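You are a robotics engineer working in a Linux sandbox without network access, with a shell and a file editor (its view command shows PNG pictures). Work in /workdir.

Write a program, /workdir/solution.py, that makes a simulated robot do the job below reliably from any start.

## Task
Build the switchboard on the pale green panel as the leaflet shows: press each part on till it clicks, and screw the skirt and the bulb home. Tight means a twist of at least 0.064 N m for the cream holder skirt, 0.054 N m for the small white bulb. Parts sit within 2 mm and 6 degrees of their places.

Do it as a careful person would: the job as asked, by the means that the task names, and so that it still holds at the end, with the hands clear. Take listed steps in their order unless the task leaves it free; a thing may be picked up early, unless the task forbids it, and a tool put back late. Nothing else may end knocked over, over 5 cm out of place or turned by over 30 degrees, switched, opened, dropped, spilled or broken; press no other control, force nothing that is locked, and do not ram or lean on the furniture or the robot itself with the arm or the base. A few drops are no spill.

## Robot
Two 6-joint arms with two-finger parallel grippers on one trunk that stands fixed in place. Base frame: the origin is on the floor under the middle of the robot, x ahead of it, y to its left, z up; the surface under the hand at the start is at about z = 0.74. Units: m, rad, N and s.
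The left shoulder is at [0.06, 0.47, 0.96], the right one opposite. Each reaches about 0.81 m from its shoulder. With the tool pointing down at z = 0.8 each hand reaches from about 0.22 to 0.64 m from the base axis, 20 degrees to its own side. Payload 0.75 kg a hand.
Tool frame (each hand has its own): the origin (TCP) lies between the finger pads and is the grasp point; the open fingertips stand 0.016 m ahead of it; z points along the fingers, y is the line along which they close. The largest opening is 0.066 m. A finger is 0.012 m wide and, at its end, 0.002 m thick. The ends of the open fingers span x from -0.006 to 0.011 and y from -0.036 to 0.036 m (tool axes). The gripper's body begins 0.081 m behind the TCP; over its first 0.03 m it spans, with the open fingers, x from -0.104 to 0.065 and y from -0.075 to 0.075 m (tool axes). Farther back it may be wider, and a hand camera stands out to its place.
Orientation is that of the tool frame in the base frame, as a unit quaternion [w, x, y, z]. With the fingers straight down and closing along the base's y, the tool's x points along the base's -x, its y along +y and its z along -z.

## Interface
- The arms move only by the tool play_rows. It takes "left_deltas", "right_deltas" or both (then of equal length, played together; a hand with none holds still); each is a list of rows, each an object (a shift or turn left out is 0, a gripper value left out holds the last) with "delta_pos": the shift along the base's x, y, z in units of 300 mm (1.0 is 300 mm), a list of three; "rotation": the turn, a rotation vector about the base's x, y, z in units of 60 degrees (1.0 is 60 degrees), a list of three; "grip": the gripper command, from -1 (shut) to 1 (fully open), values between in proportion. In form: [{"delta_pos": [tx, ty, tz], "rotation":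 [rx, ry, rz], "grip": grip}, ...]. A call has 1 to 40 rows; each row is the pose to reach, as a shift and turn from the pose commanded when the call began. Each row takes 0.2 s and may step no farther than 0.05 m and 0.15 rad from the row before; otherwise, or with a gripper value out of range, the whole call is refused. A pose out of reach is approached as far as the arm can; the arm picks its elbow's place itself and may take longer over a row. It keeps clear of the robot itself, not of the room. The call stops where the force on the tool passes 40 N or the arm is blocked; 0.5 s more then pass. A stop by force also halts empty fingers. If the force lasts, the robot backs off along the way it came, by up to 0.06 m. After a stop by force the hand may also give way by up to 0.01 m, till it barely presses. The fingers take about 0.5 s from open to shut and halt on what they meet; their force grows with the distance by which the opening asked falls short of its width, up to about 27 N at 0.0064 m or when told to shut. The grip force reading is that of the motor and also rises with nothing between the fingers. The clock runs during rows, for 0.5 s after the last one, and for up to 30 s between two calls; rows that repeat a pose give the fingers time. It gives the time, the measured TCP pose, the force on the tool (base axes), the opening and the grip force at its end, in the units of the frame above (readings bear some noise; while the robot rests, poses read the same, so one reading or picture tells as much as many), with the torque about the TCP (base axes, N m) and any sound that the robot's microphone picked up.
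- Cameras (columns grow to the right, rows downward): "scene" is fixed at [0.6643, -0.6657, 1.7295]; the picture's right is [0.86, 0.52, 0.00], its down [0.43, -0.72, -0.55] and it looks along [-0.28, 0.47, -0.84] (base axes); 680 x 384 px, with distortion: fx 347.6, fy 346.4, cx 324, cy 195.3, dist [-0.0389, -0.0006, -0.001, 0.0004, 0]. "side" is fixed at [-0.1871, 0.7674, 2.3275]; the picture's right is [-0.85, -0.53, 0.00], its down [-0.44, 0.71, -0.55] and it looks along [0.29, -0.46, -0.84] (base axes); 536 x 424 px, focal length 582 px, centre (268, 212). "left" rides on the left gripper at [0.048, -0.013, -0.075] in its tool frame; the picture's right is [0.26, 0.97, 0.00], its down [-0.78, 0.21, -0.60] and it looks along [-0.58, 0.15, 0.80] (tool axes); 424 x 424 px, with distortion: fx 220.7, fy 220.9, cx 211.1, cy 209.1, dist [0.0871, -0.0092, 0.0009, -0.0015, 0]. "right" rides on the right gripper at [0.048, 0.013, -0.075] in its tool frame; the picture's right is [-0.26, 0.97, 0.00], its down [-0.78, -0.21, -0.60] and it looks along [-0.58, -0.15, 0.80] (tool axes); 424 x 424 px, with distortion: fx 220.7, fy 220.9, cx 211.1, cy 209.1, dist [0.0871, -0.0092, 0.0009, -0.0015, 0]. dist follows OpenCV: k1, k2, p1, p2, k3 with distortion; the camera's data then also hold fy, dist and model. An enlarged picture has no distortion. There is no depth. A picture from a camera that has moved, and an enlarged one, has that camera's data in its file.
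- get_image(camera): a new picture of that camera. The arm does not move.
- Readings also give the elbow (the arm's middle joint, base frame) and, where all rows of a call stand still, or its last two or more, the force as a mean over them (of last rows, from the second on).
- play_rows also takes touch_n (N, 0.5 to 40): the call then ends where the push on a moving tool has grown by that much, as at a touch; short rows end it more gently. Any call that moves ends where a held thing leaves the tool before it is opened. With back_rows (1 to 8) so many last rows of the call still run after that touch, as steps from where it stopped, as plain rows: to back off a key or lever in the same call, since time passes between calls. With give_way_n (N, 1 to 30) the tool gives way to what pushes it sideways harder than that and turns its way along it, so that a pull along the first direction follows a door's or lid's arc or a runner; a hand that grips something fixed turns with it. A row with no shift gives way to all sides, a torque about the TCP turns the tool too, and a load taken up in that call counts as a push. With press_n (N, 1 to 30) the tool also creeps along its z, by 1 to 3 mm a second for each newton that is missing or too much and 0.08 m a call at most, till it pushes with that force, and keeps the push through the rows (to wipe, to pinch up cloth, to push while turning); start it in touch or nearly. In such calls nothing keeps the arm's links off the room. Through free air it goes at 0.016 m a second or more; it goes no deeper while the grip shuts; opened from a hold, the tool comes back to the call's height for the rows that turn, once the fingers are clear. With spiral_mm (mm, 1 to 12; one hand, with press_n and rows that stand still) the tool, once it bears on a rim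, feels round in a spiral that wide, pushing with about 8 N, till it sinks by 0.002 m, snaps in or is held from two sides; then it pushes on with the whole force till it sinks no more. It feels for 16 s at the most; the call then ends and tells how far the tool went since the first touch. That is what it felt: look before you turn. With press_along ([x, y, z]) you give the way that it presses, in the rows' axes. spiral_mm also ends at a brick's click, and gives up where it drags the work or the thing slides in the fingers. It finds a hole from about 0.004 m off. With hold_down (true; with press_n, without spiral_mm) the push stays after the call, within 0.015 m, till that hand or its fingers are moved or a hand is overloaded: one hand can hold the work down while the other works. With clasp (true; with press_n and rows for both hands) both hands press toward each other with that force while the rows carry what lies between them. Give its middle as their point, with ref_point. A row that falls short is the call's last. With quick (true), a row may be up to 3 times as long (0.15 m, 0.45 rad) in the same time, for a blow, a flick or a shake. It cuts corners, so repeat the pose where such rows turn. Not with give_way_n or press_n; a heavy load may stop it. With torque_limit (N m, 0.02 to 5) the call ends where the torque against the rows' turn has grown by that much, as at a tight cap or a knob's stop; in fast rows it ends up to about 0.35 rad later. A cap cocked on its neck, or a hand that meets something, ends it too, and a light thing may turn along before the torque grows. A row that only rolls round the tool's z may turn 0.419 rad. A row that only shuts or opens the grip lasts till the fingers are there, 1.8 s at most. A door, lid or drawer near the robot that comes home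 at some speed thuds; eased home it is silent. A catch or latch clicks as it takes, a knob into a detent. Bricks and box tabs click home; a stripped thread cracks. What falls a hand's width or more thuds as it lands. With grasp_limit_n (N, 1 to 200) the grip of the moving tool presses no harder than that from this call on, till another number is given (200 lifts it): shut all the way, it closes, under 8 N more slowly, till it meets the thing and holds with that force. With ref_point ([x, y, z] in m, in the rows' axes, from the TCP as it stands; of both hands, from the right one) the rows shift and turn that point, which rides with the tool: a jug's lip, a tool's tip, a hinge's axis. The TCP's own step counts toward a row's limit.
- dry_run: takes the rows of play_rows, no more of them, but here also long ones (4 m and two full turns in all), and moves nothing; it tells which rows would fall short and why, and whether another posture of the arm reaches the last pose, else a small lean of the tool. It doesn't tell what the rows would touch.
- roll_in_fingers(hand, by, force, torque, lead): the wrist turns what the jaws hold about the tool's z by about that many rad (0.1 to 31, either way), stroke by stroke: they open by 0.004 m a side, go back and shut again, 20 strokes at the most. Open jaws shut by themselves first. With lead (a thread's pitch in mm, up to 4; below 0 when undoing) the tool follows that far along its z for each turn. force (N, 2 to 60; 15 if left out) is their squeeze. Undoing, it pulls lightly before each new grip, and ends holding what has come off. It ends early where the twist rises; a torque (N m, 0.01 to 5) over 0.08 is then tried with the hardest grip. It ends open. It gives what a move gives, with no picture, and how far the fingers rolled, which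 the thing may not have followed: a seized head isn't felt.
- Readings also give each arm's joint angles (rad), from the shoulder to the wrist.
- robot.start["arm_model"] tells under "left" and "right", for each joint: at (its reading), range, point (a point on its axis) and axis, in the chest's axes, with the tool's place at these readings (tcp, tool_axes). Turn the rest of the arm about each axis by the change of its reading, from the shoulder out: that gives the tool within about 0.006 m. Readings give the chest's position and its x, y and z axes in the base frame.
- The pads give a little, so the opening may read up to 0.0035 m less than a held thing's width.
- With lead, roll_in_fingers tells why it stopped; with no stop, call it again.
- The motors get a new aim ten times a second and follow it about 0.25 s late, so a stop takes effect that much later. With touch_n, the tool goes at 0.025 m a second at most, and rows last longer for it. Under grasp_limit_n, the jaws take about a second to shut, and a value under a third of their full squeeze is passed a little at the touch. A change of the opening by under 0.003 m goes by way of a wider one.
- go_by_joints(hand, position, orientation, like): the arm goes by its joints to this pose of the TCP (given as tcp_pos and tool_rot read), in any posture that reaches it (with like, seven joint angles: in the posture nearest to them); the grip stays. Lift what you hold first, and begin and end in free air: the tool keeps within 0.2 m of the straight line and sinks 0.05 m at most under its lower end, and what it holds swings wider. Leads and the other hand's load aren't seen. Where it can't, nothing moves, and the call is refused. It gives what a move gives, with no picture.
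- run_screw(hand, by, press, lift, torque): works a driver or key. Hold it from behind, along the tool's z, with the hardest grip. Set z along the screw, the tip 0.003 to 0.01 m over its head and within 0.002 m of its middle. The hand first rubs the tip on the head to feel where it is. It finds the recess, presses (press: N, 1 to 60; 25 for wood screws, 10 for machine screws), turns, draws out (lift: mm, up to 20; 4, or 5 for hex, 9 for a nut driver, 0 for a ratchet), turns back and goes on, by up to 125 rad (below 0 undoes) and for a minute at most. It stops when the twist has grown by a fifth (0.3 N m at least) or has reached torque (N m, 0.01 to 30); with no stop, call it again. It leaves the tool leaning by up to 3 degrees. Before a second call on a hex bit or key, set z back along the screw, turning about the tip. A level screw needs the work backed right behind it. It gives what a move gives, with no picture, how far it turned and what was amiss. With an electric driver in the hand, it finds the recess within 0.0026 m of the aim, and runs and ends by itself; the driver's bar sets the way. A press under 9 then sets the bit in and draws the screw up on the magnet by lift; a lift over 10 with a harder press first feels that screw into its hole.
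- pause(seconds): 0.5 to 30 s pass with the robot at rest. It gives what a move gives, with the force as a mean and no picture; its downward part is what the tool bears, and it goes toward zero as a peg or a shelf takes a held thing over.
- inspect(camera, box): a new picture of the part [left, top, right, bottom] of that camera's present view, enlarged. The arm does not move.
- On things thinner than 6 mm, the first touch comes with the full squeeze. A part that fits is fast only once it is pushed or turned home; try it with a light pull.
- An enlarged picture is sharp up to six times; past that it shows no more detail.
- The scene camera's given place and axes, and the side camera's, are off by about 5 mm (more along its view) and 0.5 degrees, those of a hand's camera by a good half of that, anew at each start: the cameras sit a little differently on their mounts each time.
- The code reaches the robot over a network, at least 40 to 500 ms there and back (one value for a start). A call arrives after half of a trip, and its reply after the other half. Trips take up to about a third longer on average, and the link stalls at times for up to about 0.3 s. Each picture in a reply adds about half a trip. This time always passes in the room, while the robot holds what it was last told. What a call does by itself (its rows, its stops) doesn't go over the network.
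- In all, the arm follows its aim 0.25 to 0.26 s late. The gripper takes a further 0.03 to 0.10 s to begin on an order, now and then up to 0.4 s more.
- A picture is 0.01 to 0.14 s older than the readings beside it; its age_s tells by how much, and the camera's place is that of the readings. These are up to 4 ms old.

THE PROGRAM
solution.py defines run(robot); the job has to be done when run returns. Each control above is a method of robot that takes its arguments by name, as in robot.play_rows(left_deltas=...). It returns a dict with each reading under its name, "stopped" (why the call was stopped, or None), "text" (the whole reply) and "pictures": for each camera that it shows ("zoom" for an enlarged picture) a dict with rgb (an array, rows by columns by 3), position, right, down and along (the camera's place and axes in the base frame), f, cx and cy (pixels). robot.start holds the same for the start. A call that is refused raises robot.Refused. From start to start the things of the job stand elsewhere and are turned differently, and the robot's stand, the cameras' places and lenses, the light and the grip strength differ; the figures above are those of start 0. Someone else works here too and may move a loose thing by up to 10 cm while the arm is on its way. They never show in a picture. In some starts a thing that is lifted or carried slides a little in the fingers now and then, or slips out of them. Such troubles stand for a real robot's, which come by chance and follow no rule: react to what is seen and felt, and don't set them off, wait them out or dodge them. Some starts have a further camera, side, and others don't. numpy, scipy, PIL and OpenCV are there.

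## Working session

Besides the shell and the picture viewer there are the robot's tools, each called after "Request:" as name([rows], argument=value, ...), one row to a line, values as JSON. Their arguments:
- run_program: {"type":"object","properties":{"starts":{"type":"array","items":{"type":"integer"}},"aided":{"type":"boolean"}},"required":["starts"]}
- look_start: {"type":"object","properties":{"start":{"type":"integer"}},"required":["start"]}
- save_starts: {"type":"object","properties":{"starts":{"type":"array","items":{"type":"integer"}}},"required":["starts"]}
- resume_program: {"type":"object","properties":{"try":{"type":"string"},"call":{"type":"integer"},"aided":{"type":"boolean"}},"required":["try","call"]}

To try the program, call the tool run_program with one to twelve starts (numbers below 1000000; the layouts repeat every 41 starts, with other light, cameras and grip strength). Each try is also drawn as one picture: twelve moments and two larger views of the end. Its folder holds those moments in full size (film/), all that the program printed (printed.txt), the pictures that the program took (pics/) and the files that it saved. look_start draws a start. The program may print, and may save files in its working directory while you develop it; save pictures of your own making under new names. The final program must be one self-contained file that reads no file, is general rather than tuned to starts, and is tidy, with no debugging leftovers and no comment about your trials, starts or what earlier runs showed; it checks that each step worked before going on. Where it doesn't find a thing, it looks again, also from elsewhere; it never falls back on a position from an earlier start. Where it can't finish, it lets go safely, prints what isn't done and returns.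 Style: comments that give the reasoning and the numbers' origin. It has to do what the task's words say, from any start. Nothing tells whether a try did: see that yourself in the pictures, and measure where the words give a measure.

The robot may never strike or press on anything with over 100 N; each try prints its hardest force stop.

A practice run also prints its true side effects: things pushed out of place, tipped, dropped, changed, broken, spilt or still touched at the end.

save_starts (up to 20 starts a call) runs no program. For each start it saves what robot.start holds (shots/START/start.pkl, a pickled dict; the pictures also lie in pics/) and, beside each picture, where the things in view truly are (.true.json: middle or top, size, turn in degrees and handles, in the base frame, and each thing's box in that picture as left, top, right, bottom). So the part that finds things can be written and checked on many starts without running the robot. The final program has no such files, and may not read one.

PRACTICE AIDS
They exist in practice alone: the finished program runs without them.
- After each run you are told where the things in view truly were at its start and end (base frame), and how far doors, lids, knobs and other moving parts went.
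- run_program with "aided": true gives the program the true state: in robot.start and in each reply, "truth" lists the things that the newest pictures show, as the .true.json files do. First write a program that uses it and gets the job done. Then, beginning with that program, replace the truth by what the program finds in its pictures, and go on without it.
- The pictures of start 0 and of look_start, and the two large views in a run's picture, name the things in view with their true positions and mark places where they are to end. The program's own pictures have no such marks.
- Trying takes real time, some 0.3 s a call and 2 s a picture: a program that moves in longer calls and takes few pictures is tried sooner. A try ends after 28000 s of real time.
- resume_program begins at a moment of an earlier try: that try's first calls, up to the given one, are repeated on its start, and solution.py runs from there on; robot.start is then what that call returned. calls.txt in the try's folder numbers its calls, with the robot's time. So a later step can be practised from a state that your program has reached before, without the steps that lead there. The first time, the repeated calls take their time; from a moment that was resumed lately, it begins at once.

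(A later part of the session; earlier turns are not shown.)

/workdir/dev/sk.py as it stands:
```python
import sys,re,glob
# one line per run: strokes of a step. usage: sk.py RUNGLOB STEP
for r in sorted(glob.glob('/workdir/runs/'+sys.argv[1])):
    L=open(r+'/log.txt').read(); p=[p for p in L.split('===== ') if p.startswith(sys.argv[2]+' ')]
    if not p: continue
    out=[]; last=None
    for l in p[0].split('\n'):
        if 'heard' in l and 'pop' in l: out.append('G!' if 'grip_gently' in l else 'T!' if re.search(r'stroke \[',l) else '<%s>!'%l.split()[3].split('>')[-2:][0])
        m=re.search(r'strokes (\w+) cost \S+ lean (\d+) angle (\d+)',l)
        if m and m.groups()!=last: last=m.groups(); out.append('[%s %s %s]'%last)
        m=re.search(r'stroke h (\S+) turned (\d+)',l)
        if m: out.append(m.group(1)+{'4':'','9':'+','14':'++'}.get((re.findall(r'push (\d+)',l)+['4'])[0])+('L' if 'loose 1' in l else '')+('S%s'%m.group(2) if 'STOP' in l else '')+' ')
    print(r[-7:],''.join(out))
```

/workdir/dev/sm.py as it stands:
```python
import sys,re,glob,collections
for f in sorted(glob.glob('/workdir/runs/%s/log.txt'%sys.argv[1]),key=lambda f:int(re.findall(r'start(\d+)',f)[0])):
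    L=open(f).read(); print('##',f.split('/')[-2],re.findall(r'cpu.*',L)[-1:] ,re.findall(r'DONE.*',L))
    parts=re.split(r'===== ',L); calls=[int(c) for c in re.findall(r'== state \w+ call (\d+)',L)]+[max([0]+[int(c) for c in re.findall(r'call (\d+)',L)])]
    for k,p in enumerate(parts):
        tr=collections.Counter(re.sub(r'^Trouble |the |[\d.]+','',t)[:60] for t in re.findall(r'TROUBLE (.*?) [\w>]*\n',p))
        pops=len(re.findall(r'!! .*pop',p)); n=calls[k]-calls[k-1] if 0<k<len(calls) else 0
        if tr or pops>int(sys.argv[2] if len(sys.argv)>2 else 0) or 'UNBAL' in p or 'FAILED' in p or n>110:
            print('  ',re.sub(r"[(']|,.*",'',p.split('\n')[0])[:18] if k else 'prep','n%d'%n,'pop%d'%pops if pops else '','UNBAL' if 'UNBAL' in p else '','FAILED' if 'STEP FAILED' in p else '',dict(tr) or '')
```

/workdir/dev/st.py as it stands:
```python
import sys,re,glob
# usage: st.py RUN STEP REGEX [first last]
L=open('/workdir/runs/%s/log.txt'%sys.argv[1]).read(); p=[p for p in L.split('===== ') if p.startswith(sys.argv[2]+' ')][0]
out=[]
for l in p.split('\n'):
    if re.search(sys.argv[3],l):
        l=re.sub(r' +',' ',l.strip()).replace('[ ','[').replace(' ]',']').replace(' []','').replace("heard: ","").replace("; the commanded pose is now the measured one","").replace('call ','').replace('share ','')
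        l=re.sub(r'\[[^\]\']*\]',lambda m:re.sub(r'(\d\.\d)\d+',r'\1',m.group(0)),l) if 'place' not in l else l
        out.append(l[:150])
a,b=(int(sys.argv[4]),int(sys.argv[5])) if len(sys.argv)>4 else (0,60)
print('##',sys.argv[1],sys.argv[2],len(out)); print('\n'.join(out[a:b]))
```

Request:
run_program(starts=[2,8,19,23,24,25,26,27,29,31,35,36])

```text
start 2: the program ran to its end; ended at 1227 s after 546 calls; force stops 0; side effects: none; picture: runs/026_start2/film.png
truly, at the start (base frame, m): black circuit breaker middle [0.554, 0.108, 0.77], turned 147.0 degrees; white fuse base middle [0.45, 0.099, 0.758], turned -64.0 degrees; white fuse carrier middle [0.556, 0.309, 0.758], turned 176.0 degrees; brown fuse base middle [0.621, 0.272, 0.758], turned -143.0 degrees; brown fuse carrier middle [0.35, 0.208, 0.753], turned -12.0 degrees; cream light switch middle [0.346, -0.142, 0.752], turned 177.0 degrees; cream light switch middle [0.619, -0.038, 0.761], turned 47.0 degrees; cream light switch middle [0.353, 0.275, 0.758], turned 143.0 degrees; rubber cable bush middle [0.348, 0.33, 0.748], turned 100.0 degrees; rubber cable bush middle [0.348, -0.018, 0.746], turned 108.0 degrees; pilot lamp body middle [0.614, 0.19, 0.761], turned 73.0 degrees; red lamp lens middle [0.419, 0.228, 0.757], turned 165.0 degrees; grey fan regulator middle [0.528, -0.486, 0.766], turned -62.0 degrees; black regulator knob middle [0.622, -0.232, 0.757], turned -9.0 degrees; outlet contact base middle [0.389, -0.428, 0.759], turned 135.0 degrees; white outlet cover middle [0.778, -0.442, 0.746], turned 126.0 degrees
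truly, at the end (base frame, m): black circuit breaker middle [0.314, -0.07, 0.761], turned 105.0 degrees; white fuse base middle [0.449, 0.098, 0.758], turned -64.0 degrees; white fuse carrier middle [0.556, 0.31, 0.758], turned 176.0 degrees; brown fuse base middle [0.62, 0.271, 0.758], turned -143.0 degrees; brown fuse carrier middle [0.35, 0.208, 0.753], turned -12.0 degrees; cream light switch middle [0.346, -0.142, 0.752], turned 177.0 degrees; cream light switch middle [0.469, -0.336, 0.761], turned -119.0 degrees; cream light switch middle [0.351, 0.274, 0.757], turned 145.0 degrees; rubber cable bush middle [0.414, -0.081, 0.772], turned -116.0 degrees; rubber cable bush middle [0.414, -0.041, 0.772], turned -120.0 degrees; pilot lamp body middle [0.613, 0.189, 0.761], turned 73.0 degrees; red lamp lens middle [0.418, 0.227, 0.757], turned 165.0 degrees; grey fan regulator middle [0.527, -0.487, 0.766], turned -62.0 degrees; black regulator knob middle [0.621, -0.233, 0.757], turned -9.0 degrees; outlet contact base middle [0.388, -0.429, 0.759], turned 135.0 degrees; white outlet cover middle [0.47, -0.433, 0.755], turned -168.0 degrees
DONE [] {}

start 8: the program ran to its end; ended at 2389 s after 1346 calls; force stops 0; side effects: none; picture: runs/026_start8/film.png
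truly, at the start (base frame, m): black circuit breaker middle [0.467, 0.372, 0.77], turned -26.0 degrees; white fuse base middle [0.665, 0.373, 0.756], turned -108.0 degrees; white fuse carrier middle [0.345, 0.439, 0.753], turned 135.0 degrees; brown fuse base middle [0.56, 0.393, 0.758], turned -60.0 degrees; brown fuse carrier middle [0.571, 0.314, 0.762], turned -164.0 degrees; cream light switch middle [0.389, 0.179, 0.761], turned -13.0 degrees; cream light switch middle [0.635, 0.263, 0.761], turned -101.0 degrees; cream light switch middle [0.444, 0.245, 0.761], turned -65.0 degrees; rubber cable bush middle [0.366, 0.116, 0.757], turned -170.0 degrees; rubber cable bush middle [0.443, 0.436, 0.748], turned -172.0 degrees; pilot lamp body middle [0.668, 0.161, 0.752], turned -59.0 degrees; red lamp lens middle [0.351, 0.264, 0.748], turned -11.0 degrees; grey fan regulator middle [0.647, -0.191, 0.766], turned -15.0 degrees; black regulator knob middle [0.347, -0.176, 0.748], turned 155.0 degrees; outlet contact base middle [0.569, -0.209, 0.759], turned 44.0 degrees; white outlet cover middle [0.545, -0.409, 0.755], turned 178.0 degrees
truly, at the end (base frame, m): black circuit breaker middle [0.467, 0.372, 0.77], turned -26.0 degrees; white fuse base middle [0.666, 0.373, 0.756], turned -107.0 degrees; white fuse carrier middle [0.345, 0.439, 0.753], turned 135.0 degrees; brown fuse base middle [0.56, 0.393, 0.758], turned -60.0 degrees; brown fuse carrier middle [0.571, 0.314, 0.762], turned -164.0 degrees; cream light switch middle [0.458, 0.185, 0.761], turned 0.0 degrees; cream light switch middle [0.635, 0.263, 0.761], turned -102.0 degrees; cream light switch middle [0.444, 0.245, 0.761], turned -65.0 degrees; rubber cable bush middle [0.414, 0.059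, 0.772], turned -99.0 degrees; rubber cable bush middle [0.414, 0.019, 0.772], turned -66.0 degrees; pilot lamp body middle [0.668, 0.161, 0.752], turned -59.0 degrees; red lamp lens middle [0.351, 0.264, 0.748], turned -11.0 degrees; grey fan regulator middle [0.647, -0.191, 0.766], turned -15.0 degrees; black regulator knob middle [0.347, -0.176, 0.748], turned 155.0 degrees; outlet contact base middle [0.569, -0.209, 0.759], turned 44.0 degrees; white outlet cover middle [0.545, -0.409, 0.755], turned 178.0 degrees
FAILED [] SystemError('dev time cap')

start 19: the program ran to its end; ended at 951 s after 508 calls; force stops 0; side effects: none; picture: runs/026_start19/film.png
truly, at the start (base frame, m): black circuit breaker middle [0.573, -0.065, 0.77], turned -27.0 degrees; white fuse base middle [0.548, 0.17, 0.758], turned -13.0 degrees; white fuse carrier middle [0.346, 0.222, 0.762], turned -154.0 degrees; brown fuse base middle [0.407, 0.08, 0.758], turned -171.0 degrees; brown fuse carrier middle [0.498, 0.306, 0.759], turned 7.0 degrees; cream light switch middle [0.623, 0.23, 0.757], turned 90.0 degrees; cream light switch middle [0.34, 0.336, 0.752], turned -75.0 degrees; cream light switch middle [0.562, 0.268, 0.761], turned 44.0 degrees; rubber cable bush middle [0.405, 0.307, 0.746], turned 179.0 degrees; rubber cable bush middle [0.573, 0.0, 0.757], turned 113.0 degrees; pilot lamp body middle [0.466, 0.351, 0.752], turned 58.0 degrees; red lamp lens middle [0.348, 0.076, 0.757], turned 39.0 degrees; grey fan regulator middle [0.573, -0.338, 0.766], turned 63.0 degrees; black regulator knob middle [0.373, -0.446, 0.757], turned 31.0 degrees; outlet contact base middle [0.534, -0.488, 0.759], turned -77.0 degrees; white outlet cover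 middle [0.322, -0.354, 0.755], turned 91.0 degrees
truly, at the end (base frame, m): black circuit breaker middle [0.573, -0.065, 0.77], turned -27.0 degrees; white fuse base middle [0.548, 0.17, 0.758], turned -13.0 degrees; white fuse carrier middle [0.346, 0.222, 0.762], turned -154.0 degrees; brown fuse base middle [0.407, 0.08, 0.758], turned -171.0 degrees; brown fuse carrier middle [0.499, 0.307, 0.759], turned 5.0 degrees; cream light switch middle [0.624, 0.23, 0.757], turned 90.0 degrees; cream light switch middle [0.34, 0.336, 0.752], turned -75.0 degrees; cream light switch middle [0.562, 0.268, 0.761], turned 44.0 degrees; rubber cable bush middle [0.366, -0.079, 0.772], turned 45.0 degrees; rubber cable bush middle [0.366, -0.039, 0.772], turned -122.0 degrees; pilot lamp body middle [0.466, 0.351, 0.752], turned 58.0 degrees; red lamp lens middle [0.348, 0.076, 0.757], turned 39.0 degrees; grey fan regulator middle [0.573, -0.338, 0.766], turned 63.0 degrees; black regulator knob middle [0.373, -0.446, 0.757], turned 31.0 degrees; outlet contact base middle [0.534, -0.488, 0.759], turned -77.0 degrees; white outlet cover middle [0.322, -0.354, 0.755], turned 91.0 degrees
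DONE [] {}

start 23: the program ran to its end; ended at 931 s after 515 calls; force stops 0; side effects: none; picture: runs/026_start23/film.png
truly, at the start (base frame, m): black circuit breaker middle [0.37, 0.315, 0.77], turned -179.0 degrees; white fuse base middle [0.631, 0.251, 0.758], turned 167.0 degrees; white fuse carrier middle [0.463, 0.33, 0.762], turned -137.0 degrees; brown fuse base middle [0.661, 0.369, 0.757], turned 44.0 degrees; brown fuse carrier middle [0.573, 0.463, 0.762], turned 173.0 degrees; cream light switch middle [0.514, 0.568, 0.752], turned -99.0 degrees; cream light switch middle [0.549, 0.299, 0.761], turned -86.0 degrees; cream light switch middle [0.636, 0.475, 0.761], turned 79.0 degrees; rubber cable bush middle [0.347, 0.428, 0.748], turned 69.0 degrees; rubber cable bush middle [0.531, 0.604, 0.748], turned -29.0 degrees; pilot lamp body middle [0.716, 0.488, 0.752], turned 118.0 degrees; red lamp lens middle [0.433, 0.588, 0.748], turned -153.0 degrees; grey fan regulator middle [0.387, -0.1, 0.766], turned 19.0 degrees; black regulator knob middle [0.614, 0.011, 0.757], turned 91.0 degrees; outlet contact base middle [0.681, -0.187, 0.754], turned -70.0 degrees; white outlet cover middle [0.597, -0.272, 0.755], turned -136.0 degrees
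truly, at the end (base frame, m): black circuit breaker middle [0.37, 0.315, 0.77], turned -179.0 degrees; white fuse base middle [0.631, 0.251, 0.758], turned 167.0 degrees; white fuse carrier middle [0.463, 0.33, 0.762], turned -137.0 degrees; brown fuse base middle [0.663, 0.369, 0.757], turned 42.0 degrees; brown fuse carrier middle [0.573, 0.463, 0.762], turned 173.0 degrees; cream light switch middle [0.514, 0.568, 0.752], turned -99.0 degrees; cream light switch middle [0.549, 0.299, 0.761], turned -86.0 degrees; cream light switch middle [0.636, 0.475, 0.761], turned 79.0 degrees; rubber cable bush middle [0.414, 0.211, 0.772], turned -167.0 degrees; rubber cable bush middle [0.414, 0.171, 0.772], turned 150.0 degrees; pilot lamp body middle [0.716, 0.488, 0.752], turned 118.0 degrees; red lamp lens middle [0.433, 0.588, 0.748], turned -153.0 degrees; grey fan regulator middle [0.387, -0.1, 0.766], turned 19.0 degrees; black regulator knob middle [0.614, 0.011, 0.757], turned 91.0 degrees; outlet contact base middle [0.682, -0.186, 0.754], turned -71.0 degrees; white outlet cover middle [0.597, -0.272, 0.755], turned -136.0 degrees
DONE [] {}

start 24: the program ran to its end; ended at 973 s after 490 calls; force stops 0; side effects: none; picture: runs/026_start24/film.png
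truly, at the start (base frame, m): black circuit breaker middle [0.645, 0.104, 0.77], turned -72.0 degrees; white fuse base middle [0.419, 0.454, 0.749], turned 75.0 degrees; white fuse carrier middle [0.569, 0.365, 0.762], turned -33.0 degrees; brown fuse base middle [0.473, 0.178, 0.758], turned 148.0 degrees; brown fuse carrier middle [0.334, 0.006, 0.751], turned 25.0 degrees; cream light switch middle [0.348, 0.283, 0.757], turned -98.0 degrees; cream light switch middle [0.575, 0.203, 0.761], turned -126.0 degrees; cream light switch middle [0.434, 0.295, 0.761], turned 3.0 degrees; rubber cable bush middle [0.673, 0.322, 0.748], turned -78.0 degrees; rubber cable bush middle [0.629, 0.368, 0.757], turned 136.0 degrees; pilot lamp body middle [0.449, 0.34, 0.761], turned -91.0 degrees; red lamp lens middle [0.643, 0.247, 0.757], turned -116.0 degrees; grey fan regulator middle [0.429, -0.436, 0.766], turned -176.0 degrees; black regulator knob middle [0.467, -0.373, 0.757], turned -113.0 degrees; outlet contact base middle [0.582, -0.222, 0.759], turned 108.0 degrees; white outlet cover middle [0.561, -0.387, 0.755], turned -42.0 degrees
truly, at the end (base frame, m): black circuit breaker middle [0.32, 0.193, 0.761], turned 89.0 degrees; white fuse base middle [0.419, 0.454, 0.749], turned 75.0 degrees; white fuse carrier middle [0.569, 0.365, 0.762], turned -33.0 degrees; brown fuse base middle [0.472, 0.178, 0.758], turned 148.0 degrees; brown fuse carrier middle [0.334, 0.006, 0.751], turned 25.0 degrees; cream light switch middle [0.346, 0.283, 0.757], turned -96.0 degrees; cream light switch middle [0.574, 0.203, 0.761], turned -126.0 degrees; cream light switch middle [0.434, 0.295, 0.761], turned 3.0 degrees; rubber cable bush middle [0.414, 0.06, 0.772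], turned -119.0 degrees; rubber cable bush middle [0.414, 0.02, 0.772], turned 92.0 degrees; pilot lamp body middle [0.449, 0.34, 0.761], turned -91.0 degrees; red lamp lens middle [0.642, 0.247, 0.757], turned -116.0 degrees; grey fan regulator middle [0.428, -0.436, 0.766], turned -176.0 degrees; black regulator knob middle [0.466, -0.373, 0.757], turned -113.0 degrees; outlet contact base middle [0.581, -0.222, 0.759], turned 108.0 degrees; white outlet cover middle [0.56, -0.387, 0.755], turned -42.0 degrees
DONE [] {}

start 25: the program ran to its end; ended at 914 s after 424 calls; force stops 0; side effects: none; picture: runs/026_start25/film.png
truly, at the start (base frame, m): black circuit breaker middle [0.574, 0.318, 0.77], turned 27.0 degrees; white fuse base middle [0.603, 0.136, 0.758], turned 122.0 degrees; white fuse carrier middle [0.636, 0.308, 0.753], turned -159.0 degrees; brown fuse base middle [0.495, 0.512, 0.749], turned -32.0 degrees; brown fuse carrier middle [0.282, 0.338, 0.751], turned 31.0 degrees; cream light switch middle [0.388, 0.232, 0.761], turned 115.0 degrees; cream light switch middle [0.294, 0.112, 0.757], turned 57.0 degrees; cream light switch middle [0.37, 0.51, 0.752], turned -116.0 degrees; rubber cable bush middle [0.554, -0.014, 0.757], turned -34.0 degrees; rubber cable bush middle [0.276, 0.206, 0.748], turned -79.0 degrees; pilot lamp body middle [0.533, 0.399, 0.761], turned -154.0 degrees; red lamp lens middle [0.458, 0.251, 0.757], turned 16.0 degrees; grey fan regulator middle [0.587, -0.29, 0.766], turned 162.0 degrees; black regulator knob middle [0.614, -0.128, 0.753], turned -23.0 degrees; outlet contact base middle [0.575, -0.216, 0.759], turned -59.0 degrees; white outlet cover middle [0.394, -0.319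, 0.755], turned 11.0 degrees
truly, at the end (base frame, m): black circuit breaker middle [0.574, 0.318, 0.77], turned 27.0 degrees; white fuse base middle [0.462, 0.407, 0.758], turned -15.0 degrees; white fuse carrier middle [0.636, 0.308, 0.753], turned -159.0 degrees; brown fuse base middle [0.495, 0.512, 0.749], turned -32.0 degrees; brown fuse carrier middle [0.282, 0.338, 0.751], turned 31.0 degrees; cream light switch middle [0.388, 0.232, 0.761], turned 115.0 degrees; cream light switch middle [0.294, 0.112, 0.757], turned 57.0 degrees; cream light switch middle [0.37, 0.51, 0.752], turned -116.0 degrees; rubber cable bush middle [0.364, 0.069, 0.772], turned 25.0 degrees; rubber cable bush middle [0.364, 0.109, 0.772], turned -27.0 degrees; pilot lamp body middle [0.533, 0.399, 0.761], turned -154.0 degrees; red lamp lens middle [0.458, 0.251, 0.757], turned 16.0 degrees; grey fan regulator middle [0.587, -0.29, 0.766], turned 162.0 degrees; black regulator knob middle [0.507, -0.376, 0.757], turned 67.0 degrees; outlet contact base middle [0.575, -0.216, 0.759], turned -59.0 degrees; white outlet cover middle [0.394, -0.319, 0.755], turned 11.0 degrees
DONE [18] {}

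start 26: the program ran to its end; ended at 926 s after 523 calls; force stops 0; side effects: none; picture: runs/026_start26/film.png
truly, at the start (base frame, m): black circuit breaker middle [0.618, -0.101, 0.768], turned -151.0 degrees; white fuse base middle [0.481, 0.453, 0.749], turned -72.0 degrees; white fuse carrier middle [0.584, 0.142, 0.762], turned -79.0 degrees; brown fuse base middle [0.594, 0.02, 0.758], turned 92.0 degrees; brown fuse carrier middle [0.379, 0.222, 0.762], turned 3.0 degrees; cream light switch middle [0.32, 0.285, 0.761], turned 60.0 degrees; cream light switch middle [0.286, 0.369, 0.752], turned 164.0 degrees; cream light switch middle [0.4, 0.379, 0.761], turned 96.0 degrees; rubber cable bush middle [0.4, 0.335, 0.757], turned 39.0 degrees; rubber cable bush middle [0.296, -0.057, 0.748], turned 173.0 degrees; pilot lamp body middle [0.603, 0.321, 0.761], turned -20.0 degrees; red lamp lens middle [0.543, 0.197, 0.757], turned -3.0 degrees; grey fan regulator middle [0.511, -0.428, 0.766], turned -56.0 degrees; black regulator knob middle [0.322, -0.356, 0.757], turned -12.0 degrees; outlet contact base middle [0.381, -0.459, 0.756], turned -145.0 degrees; white outlet cover middle [0.427, -0.301, 0.755], turned 156.0 degrees
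truly, at the end (base frame, m): black circuit breaker middle [0.478, -0.362, 0.77], turned -30.0 degrees; white fuse base middle [0.481, 0.453, 0.749], turned -72.0 degrees; white fuse carrier middle [0.583, 0.141, 0.762], turned -79.0 degrees; brown fuse base middle [0.525, 0.357, 0.758], turned 25.0 degrees; brown fuse carrier middle [0.378, 0.221, 0.762], turned 3.0 degrees; cream light switch middle [0.319, 0.284, 0.761], turned 60.0 degrees; cream light switch middle [0.286, 0.369, 0.752], turned 164.0 degrees; cream light switch middle [0.4, 0.378, 0.761], turned 96.0 degrees; rubber cable bush middle [0.364, 0.019, 0.772], turned -122.0 degrees; rubber cable bush middle [0.364, 0.059, 0.772], turned 0.0 degrees; pilot lamp body middle [0.603, 0.32, 0.761], turned -20.0 degrees; red lamp lens middle [0.542, 0.196, 0.757], turned -3.0 degrees; grey fan regulator middle [0.51, -0.429, 0.766], turned -56.0 degrees; black regulator knob middle [0.321, -0.357, 0.757], turned -12.0 degrees; outlet contact base middle [0.38, -0.461, 0.756], turned -145.0 degrees; white outlet cover middle [0.426, -0.302, 0.755], turned 156.0 degrees
DONE [] {}

start 27: the program ran to its end; ended at 977 s after 532 calls; force stops 0; side effects: none; picture: runs/026_start27/film.png
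truly, at the start (base frame, m): black circuit breaker middle [0.64, 0.271, 0.761], turned 41.0 degrees; white fuse base middle [0.554, 0.383, 0.758], turned 81.0 degrees; white fuse carrier middle [0.341, 0.451, 0.753], turned -111.0 degrees; brown fuse base middle [0.597, -0.001, 0.758], turned -124.0 degrees; brown fuse carrier middle [0.295, 0.3, 0.753], turned 22.0 degrees; cream light switch middle [0.612, 0.075, 0.759], turned 54.0 degrees; cream light switch middle [0.452, 0.27, 0.761], turned -83.0 degrees; cream light switch middle [0.388, 0.192, 0.761], turned 39.0 degrees; rubber cable bush middle [0.544, 0.167, 0.757], turned 126.0 degrees; rubber cable bush middle [0.509, 0.135, 0.757], turned 115.0 degrees; pilot lamp body middle [0.405, 0.437, 0.752], turned -111.0 degrees; red lamp lens middle [0.485, 0.362, 0.757], turned 80.0 degrees; grey fan regulator middle [0.332, -0.351, 0.766], turned -172.0 degrees; black regulator knob middle [0.623, -0.232, 0.752], turned -106.0 degrees; outlet contact base middle [0.508, -0.345, 0.759], turned 106.0 degrees; white outlet cover middle [0.588, -0.374, 0.755], turned -61.0 degrees
truly, at the end (base frame, m): black circuit breaker middle [0.64, 0.271, 0.761], turned 41.0 degrees; white fuse base middle [0.553, 0.382, 0.758], turned 81.0 degrees; white fuse carrier middle [0.341, 0.451, 0.753], turned -111.0 degrees; brown fuse base middle [0.596, -0.002, 0.758], turned -124.0 degrees; brown fuse carrier middle [0.295, 0.3, 0.753], turned 22.0 degrees; cream light switch middle [0.613, 0.075, 0.759], turned 54.0 degrees; cream light switch middle [0.451, 0.27, 0.761], turned -83.0 degrees; cream light switch middle [0.387, 0.192, 0.761], turned 39.0 degrees; rubber cable bush middle [0.364, 0.019, 0.772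], turned 91.0 degrees; rubber cable bush middle [0.364, 0.059, 0.772], turned -32.0 degrees; pilot lamp body middle [0.405, 0.437, 0.752], turned -111.0 degrees; red lamp lens middle [0.484, 0.362, 0.757], turned 80.0 degrees; grey fan regulator middle [0.331, -0.351, 0.766], turned -172.0 degrees; outlet contact base middle [0.507, -0.345, 0.759], turned 106.0 degrees; white outlet cover middle [0.587, -0.375, 0.755], turned -61.0 degrees; lamp holder base middle [0.487, -0.112, 0.782], turned 98.0 degrees
DONE [] {}

start 29: the program ran to its end; ended at 893 s after 487 calls; force stops 0; side effects: none; picture: runs/026_start29/film.png
truly, at the start (base frame, m): black circuit breaker middle [0.626, -0.122, 0.765], turned 6.0 degrees; white fuse base middle [0.588, 0.276, 0.758], turned 147.0 degrees; white fuse carrier middle [0.479, 0.456, 0.753], turned -30.0 degrees; brown fuse base middle [0.309, 0.144, 0.757], turned -83.0 degrees; brown fuse carrier middle [0.633, 0.057, 0.751], turned 148.0 degrees; cream light switch middle [0.589, -0.051, 0.761], turned -128.0 degrees; cream light switch middle [0.434, 0.184, 0.761], turned -177.0 degrees; cream light switch middle [0.603, 0.37, 0.761], turned 26.0 degrees; rubber cable bush middle [0.436, 0.256, 0.757], turned 124.0 degrees; rubber cable bush middle [0.526, 0.17, 0.757], turned -69.0 degrees; pilot lamp body middle [0.365, 0.346, 0.761], turned 106.0 degrees; red lamp lens middle [0.3, 0.341, 0.748], turned -70.0 degrees; grey fan regulator middle [0.405, -0.38, 0.766], turned 28.0 degrees; black regulator knob middle [0.684, -0.28, 0.748], turned 3.0 degrees; outlet contact base middle [0.429, -0.248, 0.759], turned -126.0 degrees; white outlet cover middle [0.458, -0.505, 0.746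], turned -84.0 degrees
truly, at the end (base frame, m): black circuit breaker middle [0.502, -0.404, 0.77], turned 120.0 degrees; white fuse base middle [0.587, 0.275, 0.758], turned 147.0 degrees; white fuse carrier middle [0.479, 0.456, 0.753], turned -30.0 degrees; brown fuse base middle [0.306, 0.143, 0.756], turned -86.0 degrees; brown fuse carrier middle [0.633, 0.057, 0.751], turned 148.0 degrees; cream light switch middle [0.588, -0.052, 0.761], turned -128.0 degrees; cream light switch middle [0.433, 0.184, 0.761], turned -177.0 degrees; cream light switch middle [0.603, 0.369, 0.761], turned 26.0 degrees; rubber cable bush middle [0.364, 0.059, 0.772], turned 137.0 degrees; rubber cable bush middle [0.364, 0.019, 0.772], turned 163.0 degrees; pilot lamp body middle [0.364, 0.346, 0.761], turned 106.0 degrees; red lamp lens middle [0.3, 0.341, 0.748], turned -70.0 degrees; grey fan regulator middle [0.404, -0.38, 0.766], turned 28.0 degrees; black regulator knob middle [0.684, -0.28, 0.748], turned 3.0 degrees; outlet contact base middle [0.428, -0.248, 0.759], turned -126.0 degrees; white outlet cover middle [0.458, -0.505, 0.746], turned -84.0 degrees
DONE [] {}

start 31: the program ran to its end; ended at 899 s after 473 calls; force stops 0; side effects: none; picture: runs/026_start31/film.png
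truly, at the start (base frame, m): black circuit breaker middle [0.357, 0.277, 0.77], turned -155.0 degrees; white fuse base middle [0.561, 0.191, 0.758], turned 106.0 degrees; white fuse carrier middle [0.622, 0.237, 0.753], turned -22.0 degrees; brown fuse base middle [0.395, 0.373, 0.749], turned -134.0 degrees; brown fuse carrier middle [0.285, 0.329, 0.753], turned 1.0 degrees; cream light switch middle [0.275, -0.193, 0.752], turned 10.0 degrees; cream light switch middle [0.293, 0.108, 0.752], turned 13.0 degrees; cream light switch middle [0.505, 0.262, 0.761], turned 166.0 degrees; rubber cable bush middle [0.305, 0.167, 0.746], turned -89.0 degrees; rubber cable bush middle [0.58, 0.136, 0.757], turned 144.0 degrees; pilot lamp body middle [0.632, 0.079, 0.752], turned 158.0 degrees; red lamp lens middle [0.407, 0.211, 0.757], turned 127.0 degrees; grey fan regulator middle [0.379, -0.399, 0.766], turned 93.0 degrees; black regulator knob middle [0.374, -0.559, 0.748], turned 150.0 degrees; outlet contact base middle [0.534, -0.598, 0.75], turned -6.0 degrees; white outlet cover middle [0.559, -0.32, 0.755], turned -124.0 degrees
truly, at the end (base frame, m): black circuit breaker middle [0.357, 0.277, 0.77], turned -155.0 degrees; white fuse base middle [0.561, 0.191, 0.758], turned 106.0 degrees; white fuse carrier middle [0.622, 0.237, 0.753], turned -22.0 degrees; brown fuse base middle [0.395, 0.373, 0.749], turned -134.0 degrees; brown fuse carrier middle [0.285, 0.329, 0.753], turned 1.0 degrees; cream light switch middle [0.275, -0.193, 0.752], turned 10.0 degrees; cream light switch middle [0.293, 0.108, 0.752], turned 13.0 degrees; cream light switch middle [0.505, 0.262, 0.761], turned 166.0 degrees; rubber cable bush middle [0.365, -0.08, 0.772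], turned 105.0 degrees; rubber cable bush middle [0.365, -0.04, 0.772], turned 119.0 degrees; pilot lamp body middle [0.632, 0.079, 0.752], turned 158.0 degrees; red lamp lens middle [0.407, 0.211, 0.757], turned 127.0 degrees; grey fan regulator middle [0.379, -0.399, 0.766], turned 93.0 degrees; black regulator knob middle [0.374, -0.559, 0.748], turned 150.0 degrees; outlet contact base middle [0.534, -0.598, 0.75], turned -6.0 degrees; white outlet cover middle [0.559, -0.32, 0.755], turned -124.0 degrees
DONE [] {}

start 35: the program ran to its end; ended at 933 s after 441 calls; force stops 0; side effects: none; picture: runs/026_start35/film.png
truly, at the start (base frame, m): black circuit breaker middle [0.329, 0.304, 0.77], turned 58.0 degrees; white fuse base middle [0.451, 0.463, 0.749], turned -97.0 degrees; white fuse carrier middle [0.64, 0.334, 0.751], turned -143.0 degrees; brown fuse base middle [0.552, 0.156, 0.758], turned 102.0 degrees; brown fuse carrier middle [0.489, 0.315, 0.762], turned -157.0 degrees; cream light switch middle [0.328, 0.216, 0.761], turned -1.0 degrees; cream light switch middle [0.34, 0.467, 0.752], turned -35.0 degrees; cream light switch middle [0.369, 0.174, 0.761], turned -174.0 degrees; rubber cable bush middle [0.593, 0.098, 0.757], turned -142.0 degrees; rubber cable bush middle [0.425, 0.404, 0.746], turned -40.0 degrees; pilot lamp body middle [0.359, 0.385, 0.761], turned 54.0 degrees; red lamp lens middle [0.524, 0.449, 0.748], turned -140.0 degrees; grey fan regulator middle [0.47, -0.225, 0.766], turned -5.0 degrees; black regulator knob middle [0.409, -0.369, 0.757], turned 2.0 degrees; outlet contact base middle [0.452, -0.439, 0.759], turned -83.0 degrees; white outlet cover middle [0.557, -0.397, 0.755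], turned 116.0 degrees
truly, at the end (base frame, m): black circuit breaker middle [0.328, 0.304, 0.77], turned 58.0 degrees; white fuse base middle [0.451, 0.463, 0.749], turned -97.0 degrees; white fuse carrier middle [0.64, 0.334, 0.751], turned -143.0 degrees; brown fuse base middle [0.551, 0.156, 0.758], turned 102.0 degrees; brown fuse carrier middle [0.488, 0.315, 0.762], turned -157.0 degrees; cream light switch middle [0.327, 0.216, 0.761], turned -1.0 degrees; cream light switch middle [0.34, 0.467, 0.752], turned -35.0 degrees; cream light switch middle [0.368, 0.174, 0.761], turned -174.0 degrees; rubber cable bush middle [0.364, 0.059, 0.772], turned -38.0 degrees; rubber cable bush middle [0.364, 0.019, 0.772], turned 102.0 degrees; pilot lamp body middle [0.358, 0.385, 0.761], turned 54.0 degrees; red lamp lens middle [0.524, 0.449, 0.748], turned -140.0 degrees; grey fan regulator middle [0.469, -0.225, 0.766], turned -5.0 degrees; black regulator knob middle [0.408, -0.369, 0.757], turned 2.0 degrees; outlet contact base middle [0.451, -0.439, 0.759], turned -83.0 degrees; white outlet cover middle [0.556, -0.397, 0.755], turned 116.0 degrees
DONE [] {}

start 36: the program ran to its end; ended at 906 s after 529 calls; force stops 0; side effects: none; picture: runs/026_start36/film.png
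truly, at the start (base frame, m): black circuit breaker middle [0.566, 0.262, 0.77], turned 86.0 degrees; white fuse base middle [0.587, 0.167, 0.758], turned -107.0 degrees; white fuse carrier middle [0.64, 0.316, 0.753], turned 127.0 degrees; brown fuse base middle [0.295, 0.547, 0.749], turned 78.0 degrees; brown fuse carrier middle [0.625, 0.415, 0.751], turned -15.0 degrees; cream light switch middle [0.355, 0.456, 0.761], turned -62.0 degrees; cream light switch middle [0.435, 0.561, 0.752], turned 135.0 degrees; cream light switch middle [0.339, 0.36, 0.761], turned -118.0 degrees; rubber cable bush middle [0.45, 0.367, 0.757], turned -89.0 degrees; rubber cable bush middle [0.409, 0.452, 0.757], turned -9.0 degrees; pilot lamp body middle [0.568, 0.488, 0.761], turned -176.0 degrees; red lamp lens middle [0.525, 0.512, 0.748], turned -28.0 degrees; grey fan regulator middle [0.499, -0.392, 0.757], turned -169.0 degrees; black regulator knob middle [0.28, -0.084, 0.748], turned -124.0 degrees; outlet contact base middle [0.337, -0.366, 0.755], turned -84.0 degrees; white outlet cover middle [0.401, -0.297, 0.755], turned 111.0 degrees
truly, at the end (base frame, m): black circuit breaker middle [0.565, 0.261, 0.77], turned 86.0 degrees; white fuse base middle [0.586, 0.166, 0.758], turned -107.0 degrees; white fuse carrier middle [0.64, 0.316, 0.753], turned 127.0 degrees; brown fuse base middle [0.295, 0.547, 0.749], turned 78.0 degrees; brown fuse carrier middle [0.625, 0.415, 0.751], turned -15.0 degrees; cream light switch middle [0.354, 0.455, 0.761], turned -62.0 degrees; cream light switch middle [0.435, 0.561, 0.752], turned 135.0 degrees; cream light switch middle [0.338, 0.359, 0.761], turned -118.0 degrees; rubber cable bush middle [0.364, 0.159,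 0.772], turned 92.0 degrees; rubber cable bush middle [0.364, 0.119, 0.772], turned -167.0 degrees; pilot lamp body middle [0.567, 0.487, 0.761], turned -176.0 degrees; red lamp lens middle [0.525, 0.512, 0.748], turned -28.0 degrees; grey fan regulator middle [0.499, -0.392, 0.757], turned -169.0 degrees; black regulator knob middle [0.28, -0.084, 0.748], turned -124.0 degrees; outlet contact base middle [0.336, -0.367, 0.754], turned -84.0 degrees; white outlet cover middle [0.4, -0.298, 0.755], turned 111.0 degrees
DONE [] {}
```

```bash
cd /workdir; python3 dev/sk.py '026_*' 18 | cut -c1-420; python3 dev/sk.py '026_*' 16 | cut -c1-300;  python3 dev/sm.py '026_*' | cut -c1-330
```

```text
start19 [right 0 120]11.0 G!9.3L 8.2L 7.0L 5.5L 4.1L 3.1L 1.9LS115 1.3LS60 1.1L 1.0+LS25 
_start2 [right 0 120]T!11.0L 10.2L 8.1L 6.9L 5.7L 5.5L 3.4L 2.3L 1.2LS85 1.5L 2.2+L 1.3++LS15 
start23 [left 38 90]T!10.0L 8.7L 7.9L 7.1L 6.2L 5.5L 4.2L 3.8L 2.6L 1.9L 1.0L 0.8+LS50 0.4+LS60 0.6+LS50 
start24 [right 30 120]G!10.5L 9.4L 8.6L 7.6L 6.3L 5.7L 4.6L 3.9L 2.8L 1.6L 1.5+LS65 1.7+LS65 1.6++LS60 
start25 
start26 [right 8 120]G!10.3L 9.3L 8.6L 7.3L 6.1L 5.3L 3.7L 2.7L 1.1L 1.1+LS60 1.1+LS65 0.9++LS60 
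start27 [right 8 120]T!10.5L 9.2L 8.6L 7.2L 5.8L 4.8L 4.0L 2.9L 1.6L 1.3+LS80 2.3+LS95 1.7++LS80 
start29 [right 8 120]G!10.7L 9.0L 8.1L 6.9L 5.5L 4.4L 3.3L 2.2L 1.2L 1.5+LS55 0.5+LS75 0.7+LS95 
start31 [right 0 120]11.1 9.6 T!8.3L 7.0L 5.9L 4.7L 3.1L 1.8L 1.1L 1.2+LS15 1.5+LS20 
start35 [right 8 120]G!10.4L 9.8L 8.5L 7.2L 6.3L 4.9L 3.5L 2.5L 2.0+L 2.1++LS75 1.9++LS75 1.4++LS80 
start36 [right 30 90]T!9.8L 9.4L 8.4L 8.0L 6.6L 6.5L 5.8L 4.9L 3.9L 3.2L 2.1L 2.1+LS65 1.8+LS55 1.5+LS60 
start19 <slide_in>!<6.27]>![right 0 120]6.5 5.3 4.4 3.5 2.6 1.6 0.7S5 0.6S15 
_start2 [right 0 120]6.5 5.3 4.3 T!3.3L 2.3L 1.3L 0.5L 0.5+LS55 0.5+LS20 
start23 [left 38 90]6.0 4.3 3.6 2.9 2.3 1.6 1.0 0.3 -0.3S15 -0.2S15 
start24 [right 23 120]G!5.9L 4.9L 4.1L 3.4L 2.5L 1.7 0.8S40 0.4S15 
start25 [right 23 120]6.1 4.8 3.7 3.1 2.3 1.5 0.6S10 0.6S15 
start26 [right 0 120]T!6.5L 5.4L 4.9L 3.3L 2.3L 1.5L 0.7L 0.5+L 0.4++LS60 0.5++LS10 
start27 [right 8 120]6.1 5.0 4.1 3.2 G!2.4L 1.4L 0.7L 0.6+LS85 0.5+S75 0.4++S25 
start29 [right 0 120]T!6.3L 4.8L 4.0L 3.2L 2.4L 1.5L 0.7L 0.4+LS35 0.3+LS10 
start31 [right 0 120]6.1 5.0 4.1 3.2 2.3 1.5S120 0.6S30 
start35 [right 0 120]6.7 4.7 3.8 3.6 2.2 1.3 0.6S25 0.6S0 
start36 <slide_in>!<-0.16>![right 30 90]5.7 4.9 4.2 T!3.6L 2.8L 2.3L 1.7L 1.0L 0.5L 0.5+L 0.3++LS50 0.3++S50 T!0.4++LS55 
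_start8 [right 23 120]5.7 4.2 3.5 2.6 T!2.2+L 1.3+LS120 0.4S25 
## 026_start2 ['cpu 76 real 992 rss 316'] ['DONE [] {}']
   16 skirt n128 pop1   
   18 bulb n143 pop1   
## 026_start8 ['cpu 537 real 1904 rss 392'] []
   16 skirt n109 pop1   {'Missing skirt is not in its seat as it should be': 2, 'skirt is not to be found': 5, 'out of reach': 1}
## 026_start19 ['cpu 86 real 870 rss 379'] ['DONE [] {}']
   14 holder n50    {'holder does not go into its seat': 1}
   16 skirt n113 pop1   
   18 bulb n132 pop1   
## 026_start23 ['cpu 50 real 848 rss 354'] ['DONE [] {}']
   16 skirt n114    
   18 bulb n160 pop1   
## 026_start24 ['cpu 51 real 865 rss 360'] ['DONE [] {}']
   16 skirt n120 pop1   
   18 bulb n152 pop1   
## 026_start25 ['cpu 89 real 827 rss 373'] ['DONE [18] {}']
   prep n0    {'Stuck no grasp takes bulb': 6}
   8 bush n45    {'bush does not go into its seat': 1}
   18 bulb n27   FAILED {'Stuck no grasp takes bulb': 6}
## 026_start26 ['cpu 59 real 853 rss 339'] ['DONE [] {}']
   9 bush n47    {'bush does not go into its seat': 1}
   16 skirt n129 pop1   
   18 bulb n137 pop1   
## 026_start27 ['cpu 80 real 855 rss 368'] ['DONE [] {}']
   16 skirt n191 pop1   
   18 bulb n144 pop1   
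## 026_start29 ['cpu 58 real 793 rss 351'] ['DONE [] {}']
   16 skirt n114 pop1   
   18 bulb n149 pop1   {'bulb is not where it was': 1}
## 026_start31 ['cpu 77 real 804 rss 376'] ['DONE [] {}']
   14 holder n78    {'stopped in row  (right hand): held thing left tool; commande': 1}
   18 bulb n123 pop1   
## 026_start35 ['cpu 59 real 834 rss 376'] ['DONE [] {}']
   18 bulb n141 pop1   
## 026_start36 ['cpu 53 real 829 rss 371'] ['DONE [] {}']
   16 skirt n156 pop3   
   18 bulb n161 pop1   
```

```bash
cd /workdir && for s in 2 19 31 26 27 35 24; do echo "## $s"; python3 dev/st.py 026_start$s 18 'stroke h' | tail -7 | cut -c8-120; done
```

```text
## 2
h 5.5 turned 120 dz -3.2 tw 0.02>0.01 w 42.4 sq 9.0 [7.7 4.4 7.9] push 4 loose 1
h 3.4 turned 120 dz -2.9 tw 0.00>0.08 w 42.5 sq 9.5 [-3.7 -2.3 5.9] push 4 loose 1
h 2.3 turned 120 dz -3.1 tw -0.03>0.10 w 42.8 sq 8.2 [6.4 3.2 7.5] push 4 loose 1
h 1.2 turned 85 dz -1.7 tw -0.03>-0.03 w 42.8 sq 9.7 [2.2 1.6 0.8] push 4 loose 1 STOP
h 1.5 turned 120 dz -5.1 tw -0.02>0.07 w 41.6 sq 8.3 [7.8 4.5 8.1] push 4 loose 1
h 2.2 turned 120 dz -7.1 tw 0.03>0.21 w 41.3 sq 16.7 [-11. -5.7 9.9] push 9 loose 1
h 1.3 turned 15 dz -0.5 tw 0.01>-0.05 w 43.3 sq 24.6 [4.8 1.5 1.5] push 14 loose 1 STOP
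## 19
h 5.5 turned 120 dz -2.3 tw 0.00>0.06 w 43.2 sq 7.9 [-8.7 -6.3 9.4] push 4 loose 1
h 4.1 turned 120 dz -2.7 tw 0.02>0.04 w 42.9 sq 8.0 [-14.9 -9.8 7.1] push 4 loose 1
h 3.1 turned 120 dz -2.5 tw 0.01>0.08 w 43.0 sq 8.4 [-8.8 -5.3 7.2] push 4 loose 1
h 1.9 turned 115 dz -2.5 tw 0.01>-0.06 w 42.8 sq 8.5 [0.3 -0.8 0.1] push 4 loose 1 STOP
h 1.3 turned 60 dz -5.7 tw 0.00>-0.12 w 42.0 sq 8.6 [2.1 1.7 0.7] push 4 loose 1 STOP
h 1.1 turned 120 dz -6.9 tw -0.02>0.13 w 42.1 sq 7.8 [4.9 2.7 8.6] push 4 loose 1
h 1.0 turned 25 dz -1.4 tw -0.03>-0.13 w 43.6 sq 19.2 [4.3 3.3 2.1] push 9 loose 1 STOP
## 31
h 5.9 turned 120 dz -2.4 tw -0.03>0.06 w 42.7 sq 9.0 [-15.9 -8.3 5.4] push 4 loose 1
h 4.7 turned 120 dz -2.6 tw 0.01>0.07 w 42.5 sq 9.5 [-4.3 -2. 7.4] push 4 loose 1
h 3.1 turned 120 dz -1.6 tw 0.08>-0.02 w 42.7 sq 7.2 [4.2 3.1 8.2] push 4 loose 1
h 1.8 turned 120 dz -2.3 tw -0.01>0.16 w 42.7 sq 7.5 [-10.5 -5.9 4.3] push 4 loose 1
h 1.1 turned 120 dz -0.9 tw 0.03>0.13 w 42.7 sq 9.1 [-4.3 -2.7 9.2] push 4 loose 1
h 1.2 turned 15 dz -0.2 tw 0.05>-0.05 w 42.4 sq 18.6 [-1.8 -1.6 1.3] push 9 loose 1 STOP
h 1.5 turned 20 dz -1.1 tw 0.02>-0.06 w 43.0 sq 17.8 [-0.4 0. 1.7] push 9 loose 1 STOP
## 26
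h 5.3 turned 120 dz -2.2 tw -0.05>0.03 w 43.6 sq 9.5 [-16.2 -15.3 3.6] push 4 loose 1
h 3.7 turned 120 dz -2.9 tw -0.05>0.02 w 43.8 sq 8.8 [-14.6 -14.9 2.6] push 4 loose 1
h 2.7 turned 120 dz -1.6 tw -0.02>0.08 w 43.1 sq 8.2 [-15.7 -14.5 2.8] push 4 loose 1
h 1.1 turned 120 dz -1.1 tw -0.02>0.11 w 43.0 sq 8.3 [-12.2 -11.6 4.1] push 4 loose 1
h 1.1 turned 60 dz -0.2 tw -0.03>-0.04 w 42.3 sq 18.4 [3. 2.4 1.7] push 9 loose 1 STOP
h 1.1 turned 65 dz -5.0 tw 0.06>-0.04 w 41.2 sq 17.5 [2.7 2.6 1.5] push 9 loose 1 STOP
h 0.9 turned 60 dz -2.5 tw 0.09>0.00 w 41.4 sq 21.1 [-5.7 -5.4 -0.6] push 14 loose 1 STOP
## 27
h 4.8 turned 120 dz -1.2 tw 0.00>0.09 w 42.5 sq 9.2 [-14.2 -14.8 3.7] push 4 loose 1
h 4.0 turned 120 dz -2.2 tw -0.01>0.09 w 42.7 sq 9.4 [-13.3 -13.9 2.5] push 4 loose 1
h 2.9 turned 120 dz -1.6 tw 0.04>0.13 w 42.8 sq 9.5 [-15.4 -13.7 4.6] push 4 loose 1
h 1.6 turned 120 dz -0.6 tw 0.02>0.16 w 42.5 sq 9.2 [-11.9 -13.4 4.5] push 4 loose 1
h 1.3 turned 80 dz 0.5 tw -0.01>-0.06 w 42.4 sq 18.2 [2.1 2.7 1.5] push 9 loose 1 STOP
h 2.3 turned 95 dz -8.9 tw 0.00>-0.06 w 40.0 sq 19.3 [11.5 11.4 2.7] push 9 loose 1 STOP
h 1.7 turned 80 dz -7.0 tw 0.02>-0.02 w 40.6 sq 22.8 [6.9 7. 1.8] push 14 loose 1 STOP
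## 35
h 4.9 turned 120 dz -2.2 tw 0.01>0.10 w 42.5 sq 8.4 [-14.2 -14.8 2.] push 4 loose 1
h 3.5 turned 120 dz -1.5 tw -0.06>0.06 w 43.2 sq 9.8 [-13.9 -14.9 4.8] push 4 loose 1
h 2.5 turned 120 dz -2.6 tw 0.01>0.10 w 43.2 sq 9.2 [-13.7 -15.6 5.] push 4 loose 1
h 2.0 turned 120 dz -1.2 tw -0.06>0.20 w 43.2 sq 18.0 [-9.6 -10.3 9.8] push 9 loose 1
h 2.1 turned 75 dz -0.3 tw 0.05>-0.05 w 43.1 sq 24.6 [-3.2 -2.3 -0.5] push 14 loose 1 STOP
h 1.9 turned 75 dz -2.3 tw 0.05>-0.10 w 42.1 sq 23.5 [0.5 -0.3 0.5] push 14 loose 1 STOP
h 1.4 turned 80 dz -1.9 tw 0.03>-0.01 w 42.5 sq 23.6 [-5.1 -3.9 0.3] push 14 loose 1 STOP
## 24
h 4.6 turned 120 dz -3.7 tw -0.01>0.19 w 43.8 sq 7.1 [-15.3 -19.8 3.6] push 4 loose 1
h 3.9 turned 120 dz -2.3 tw -0.12>0.15 w 43.8 sq 9.3 [-15.1 -19.3 6.3] push 4 loose 1
h 2.8 turned 120 dz -2.9 tw -0.20>0.34 w 43.6 sq 9.8 [-14.2 -19.5 6.2] push 4 loose 1
h 1.6 turned 120 dz -0.6 tw -0.11>0.34 w 43.8 sq 9.3 [-13.8 -19.9 6.2] push 4 loose 1
h 1.5 turned 65 dz -0.2 tw -0.23>-0.10 w 43.4 sq 18.5 [5.1 5.8 1.3] push 9 loose 1 STOP
h 1.7 turned 65 dz -7.5 tw 0.07>-0.10 w 39.4 sq 17.5 [4.2 4. -1.2] push 9 loose 1 STOP
h 1.6 turned 60 dz 0.6 tw 0.17>-0.09 w 42.2 sq 24.4 [10.2 9.3 1.9] push 14 loose 1 STOP
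```

```bash
cd /workdir && python3 dev/st.py 026_start8 16 '.' | cut -c1-150 | grep -n "" | sed -n '20,75p'
```

```text
20:in0 [0.5 0.9 21.0] [-0.2 -0.0 -0.0] [1.8 1.6 6.5] 43.3
21:in0 [-0.2 1.3 18.1] [-0.3 -0.1 0.0] [4.3 4.9 5.1] 43.3
22:in0 [-0.5 0.6 15.5] [-0.4 -0.2 0.1] [4.8 4.7 5.1] 43.3
23:in0 [-0.6 0.4 11.5] [-0.3 -0.3 -0.0] [1.2 0. 5.4] 43.3
24:in0 [-0.8 0.8 7.4] [-0.4 -0.2 0.0] [5.6 5. 5.2] 43.3
25:strokes right cost 4.5 lean 23 angle 120
26:040_panel 0.59 [0. 0.2 -0.3] [-0.2 0.0 0.]
27:041_seated 0.69 [-0.1 -0.3 5.7] [-0.0 -0.2 0.0]
28:at [-0.7 -0.3 -3.1] [2. 1.9 -7.4]
29:stroke h 5.7 turned 120 dz -1.8 tw -0.03>0.13 w 44.2 sq 9.2 [-15.7 -17.1 7.7] push 4 loose 0
30:042_panel 0.51 [0.0 -1.2 0.6] [-0.0 -0.3 -0.1]
31:043_seated 0.73 [-0.3 0.5 4.2] [-0.3 0.2 -0.0]
32:stroke h 4.2 turned 120 dz -1.4 tw 0.03>0.11 w 44.4 sq 9.9 [-15.4 -15.4 6.3] push 4 loose 0
33:044_panel 0.52 [-0.0 -1.1 0.6] [-0.0 -0.3 -0.1]
34:045_seated 0.71 [-0.2 0.4 3.4] [-0.3 0.1 -0.0]
35:stroke h 3.5 turned 120 dz -1.7 tw -0.15>0.10 w 44.3 sq 8.5 [-17.2 -16.3 6.8] push 4 loose 0
36:046_panel 0.50 [0.0 -1.2 0.7] [-0.0 -0.4 -0.1]
37:047_seated 0.71 [-0.2 0.4 2.6] [-0.3 0.2 -0.0]
38:stroke h 2.6 turned 120 dz -1.4 tw 0.05>0.15 w 43.6 sq 9.4 [-15.8 -14.8 8.6] push 4 loose 0
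39:048_panel 0.52 [-0.2 -0.1 0.1] [0.1 -0.2 0.0]
40:049_seated 0.76 [0.0 -0.2 2.1] [-0.3 -0. -0.0]
41:!! 273 secure>screw_home>stroke ['pop']
42:stroke h 2.2 turned 120 dz -1.8 tw -0.02>0.11 w 44.0 sq 18.5 [-12.8 -13.4 13.1] push 9 loose 1
43:050_panel 0.53 [-0.8 -0.8 -0.1] [0.0 -0.1 -0.1]
44:051_seated 0.71 [0.0 -0.0 1.2] [-0.2 -0.0 -0.1]
45:!! 281 secure>screw_home>stroke ['stopped in row 24 (right hand): the torque grew by the amount asked']
46:stroke h 1.3 turned 120 dz -2.5 tw 0.17>-0.18 w 43.5 sq 18.0 [10.1 11.4 2.3] push 9 loose 1 STOP
47:052_panel 0.64 [-0.5 0.2 0.9] [-0.0 -0.2 -0.0]
48:053_seated 0.76 [-0.1 -0.2 0.4] [-0.0 -0.0 -0.2]
49:TROUBLE Missing the skirt is not in its seat as it should be secure>screw_home>stroke
50:!! 291 recover>relax ['snap']
51:054_again 0.53 [-0.4 -0.8 -0.7]
52:055_see outlet base 0 q0.55 (565 -207); regulator 0 q0.69 (642 -189)
53:056_see
54:strokes right cost 4.5 lean 23 angle 120
55:057_panel 0.60 [-0.5 0.4 0.1] [-0.4 -0.1 -0.0]
56:058_seated 0.65 [-0.0 0.0 0.3] [0.5 -0.0 -0.1]
57:at [0.5 0.0 0.9] [4.9 3.8 4.4]
58:!! 309 secure>screw_home>stroke ['stopped in row 8 (right hand): the torque grew by the amount asked']
59:stroke h 0.4 turned 25 dz 2.0 tw 0.04>-0.16 w 43.3 sq 8.7 [-19.3 -12. 1.] push 4 loose 0 STOP
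60:059_panel 0.48 [-0.2 0.1 0.4] [0.0 -0.1 0.0]
61:060_seated 0.68 [0.2 0.2 0.2] [-0.1 0.0 -0.0]
```

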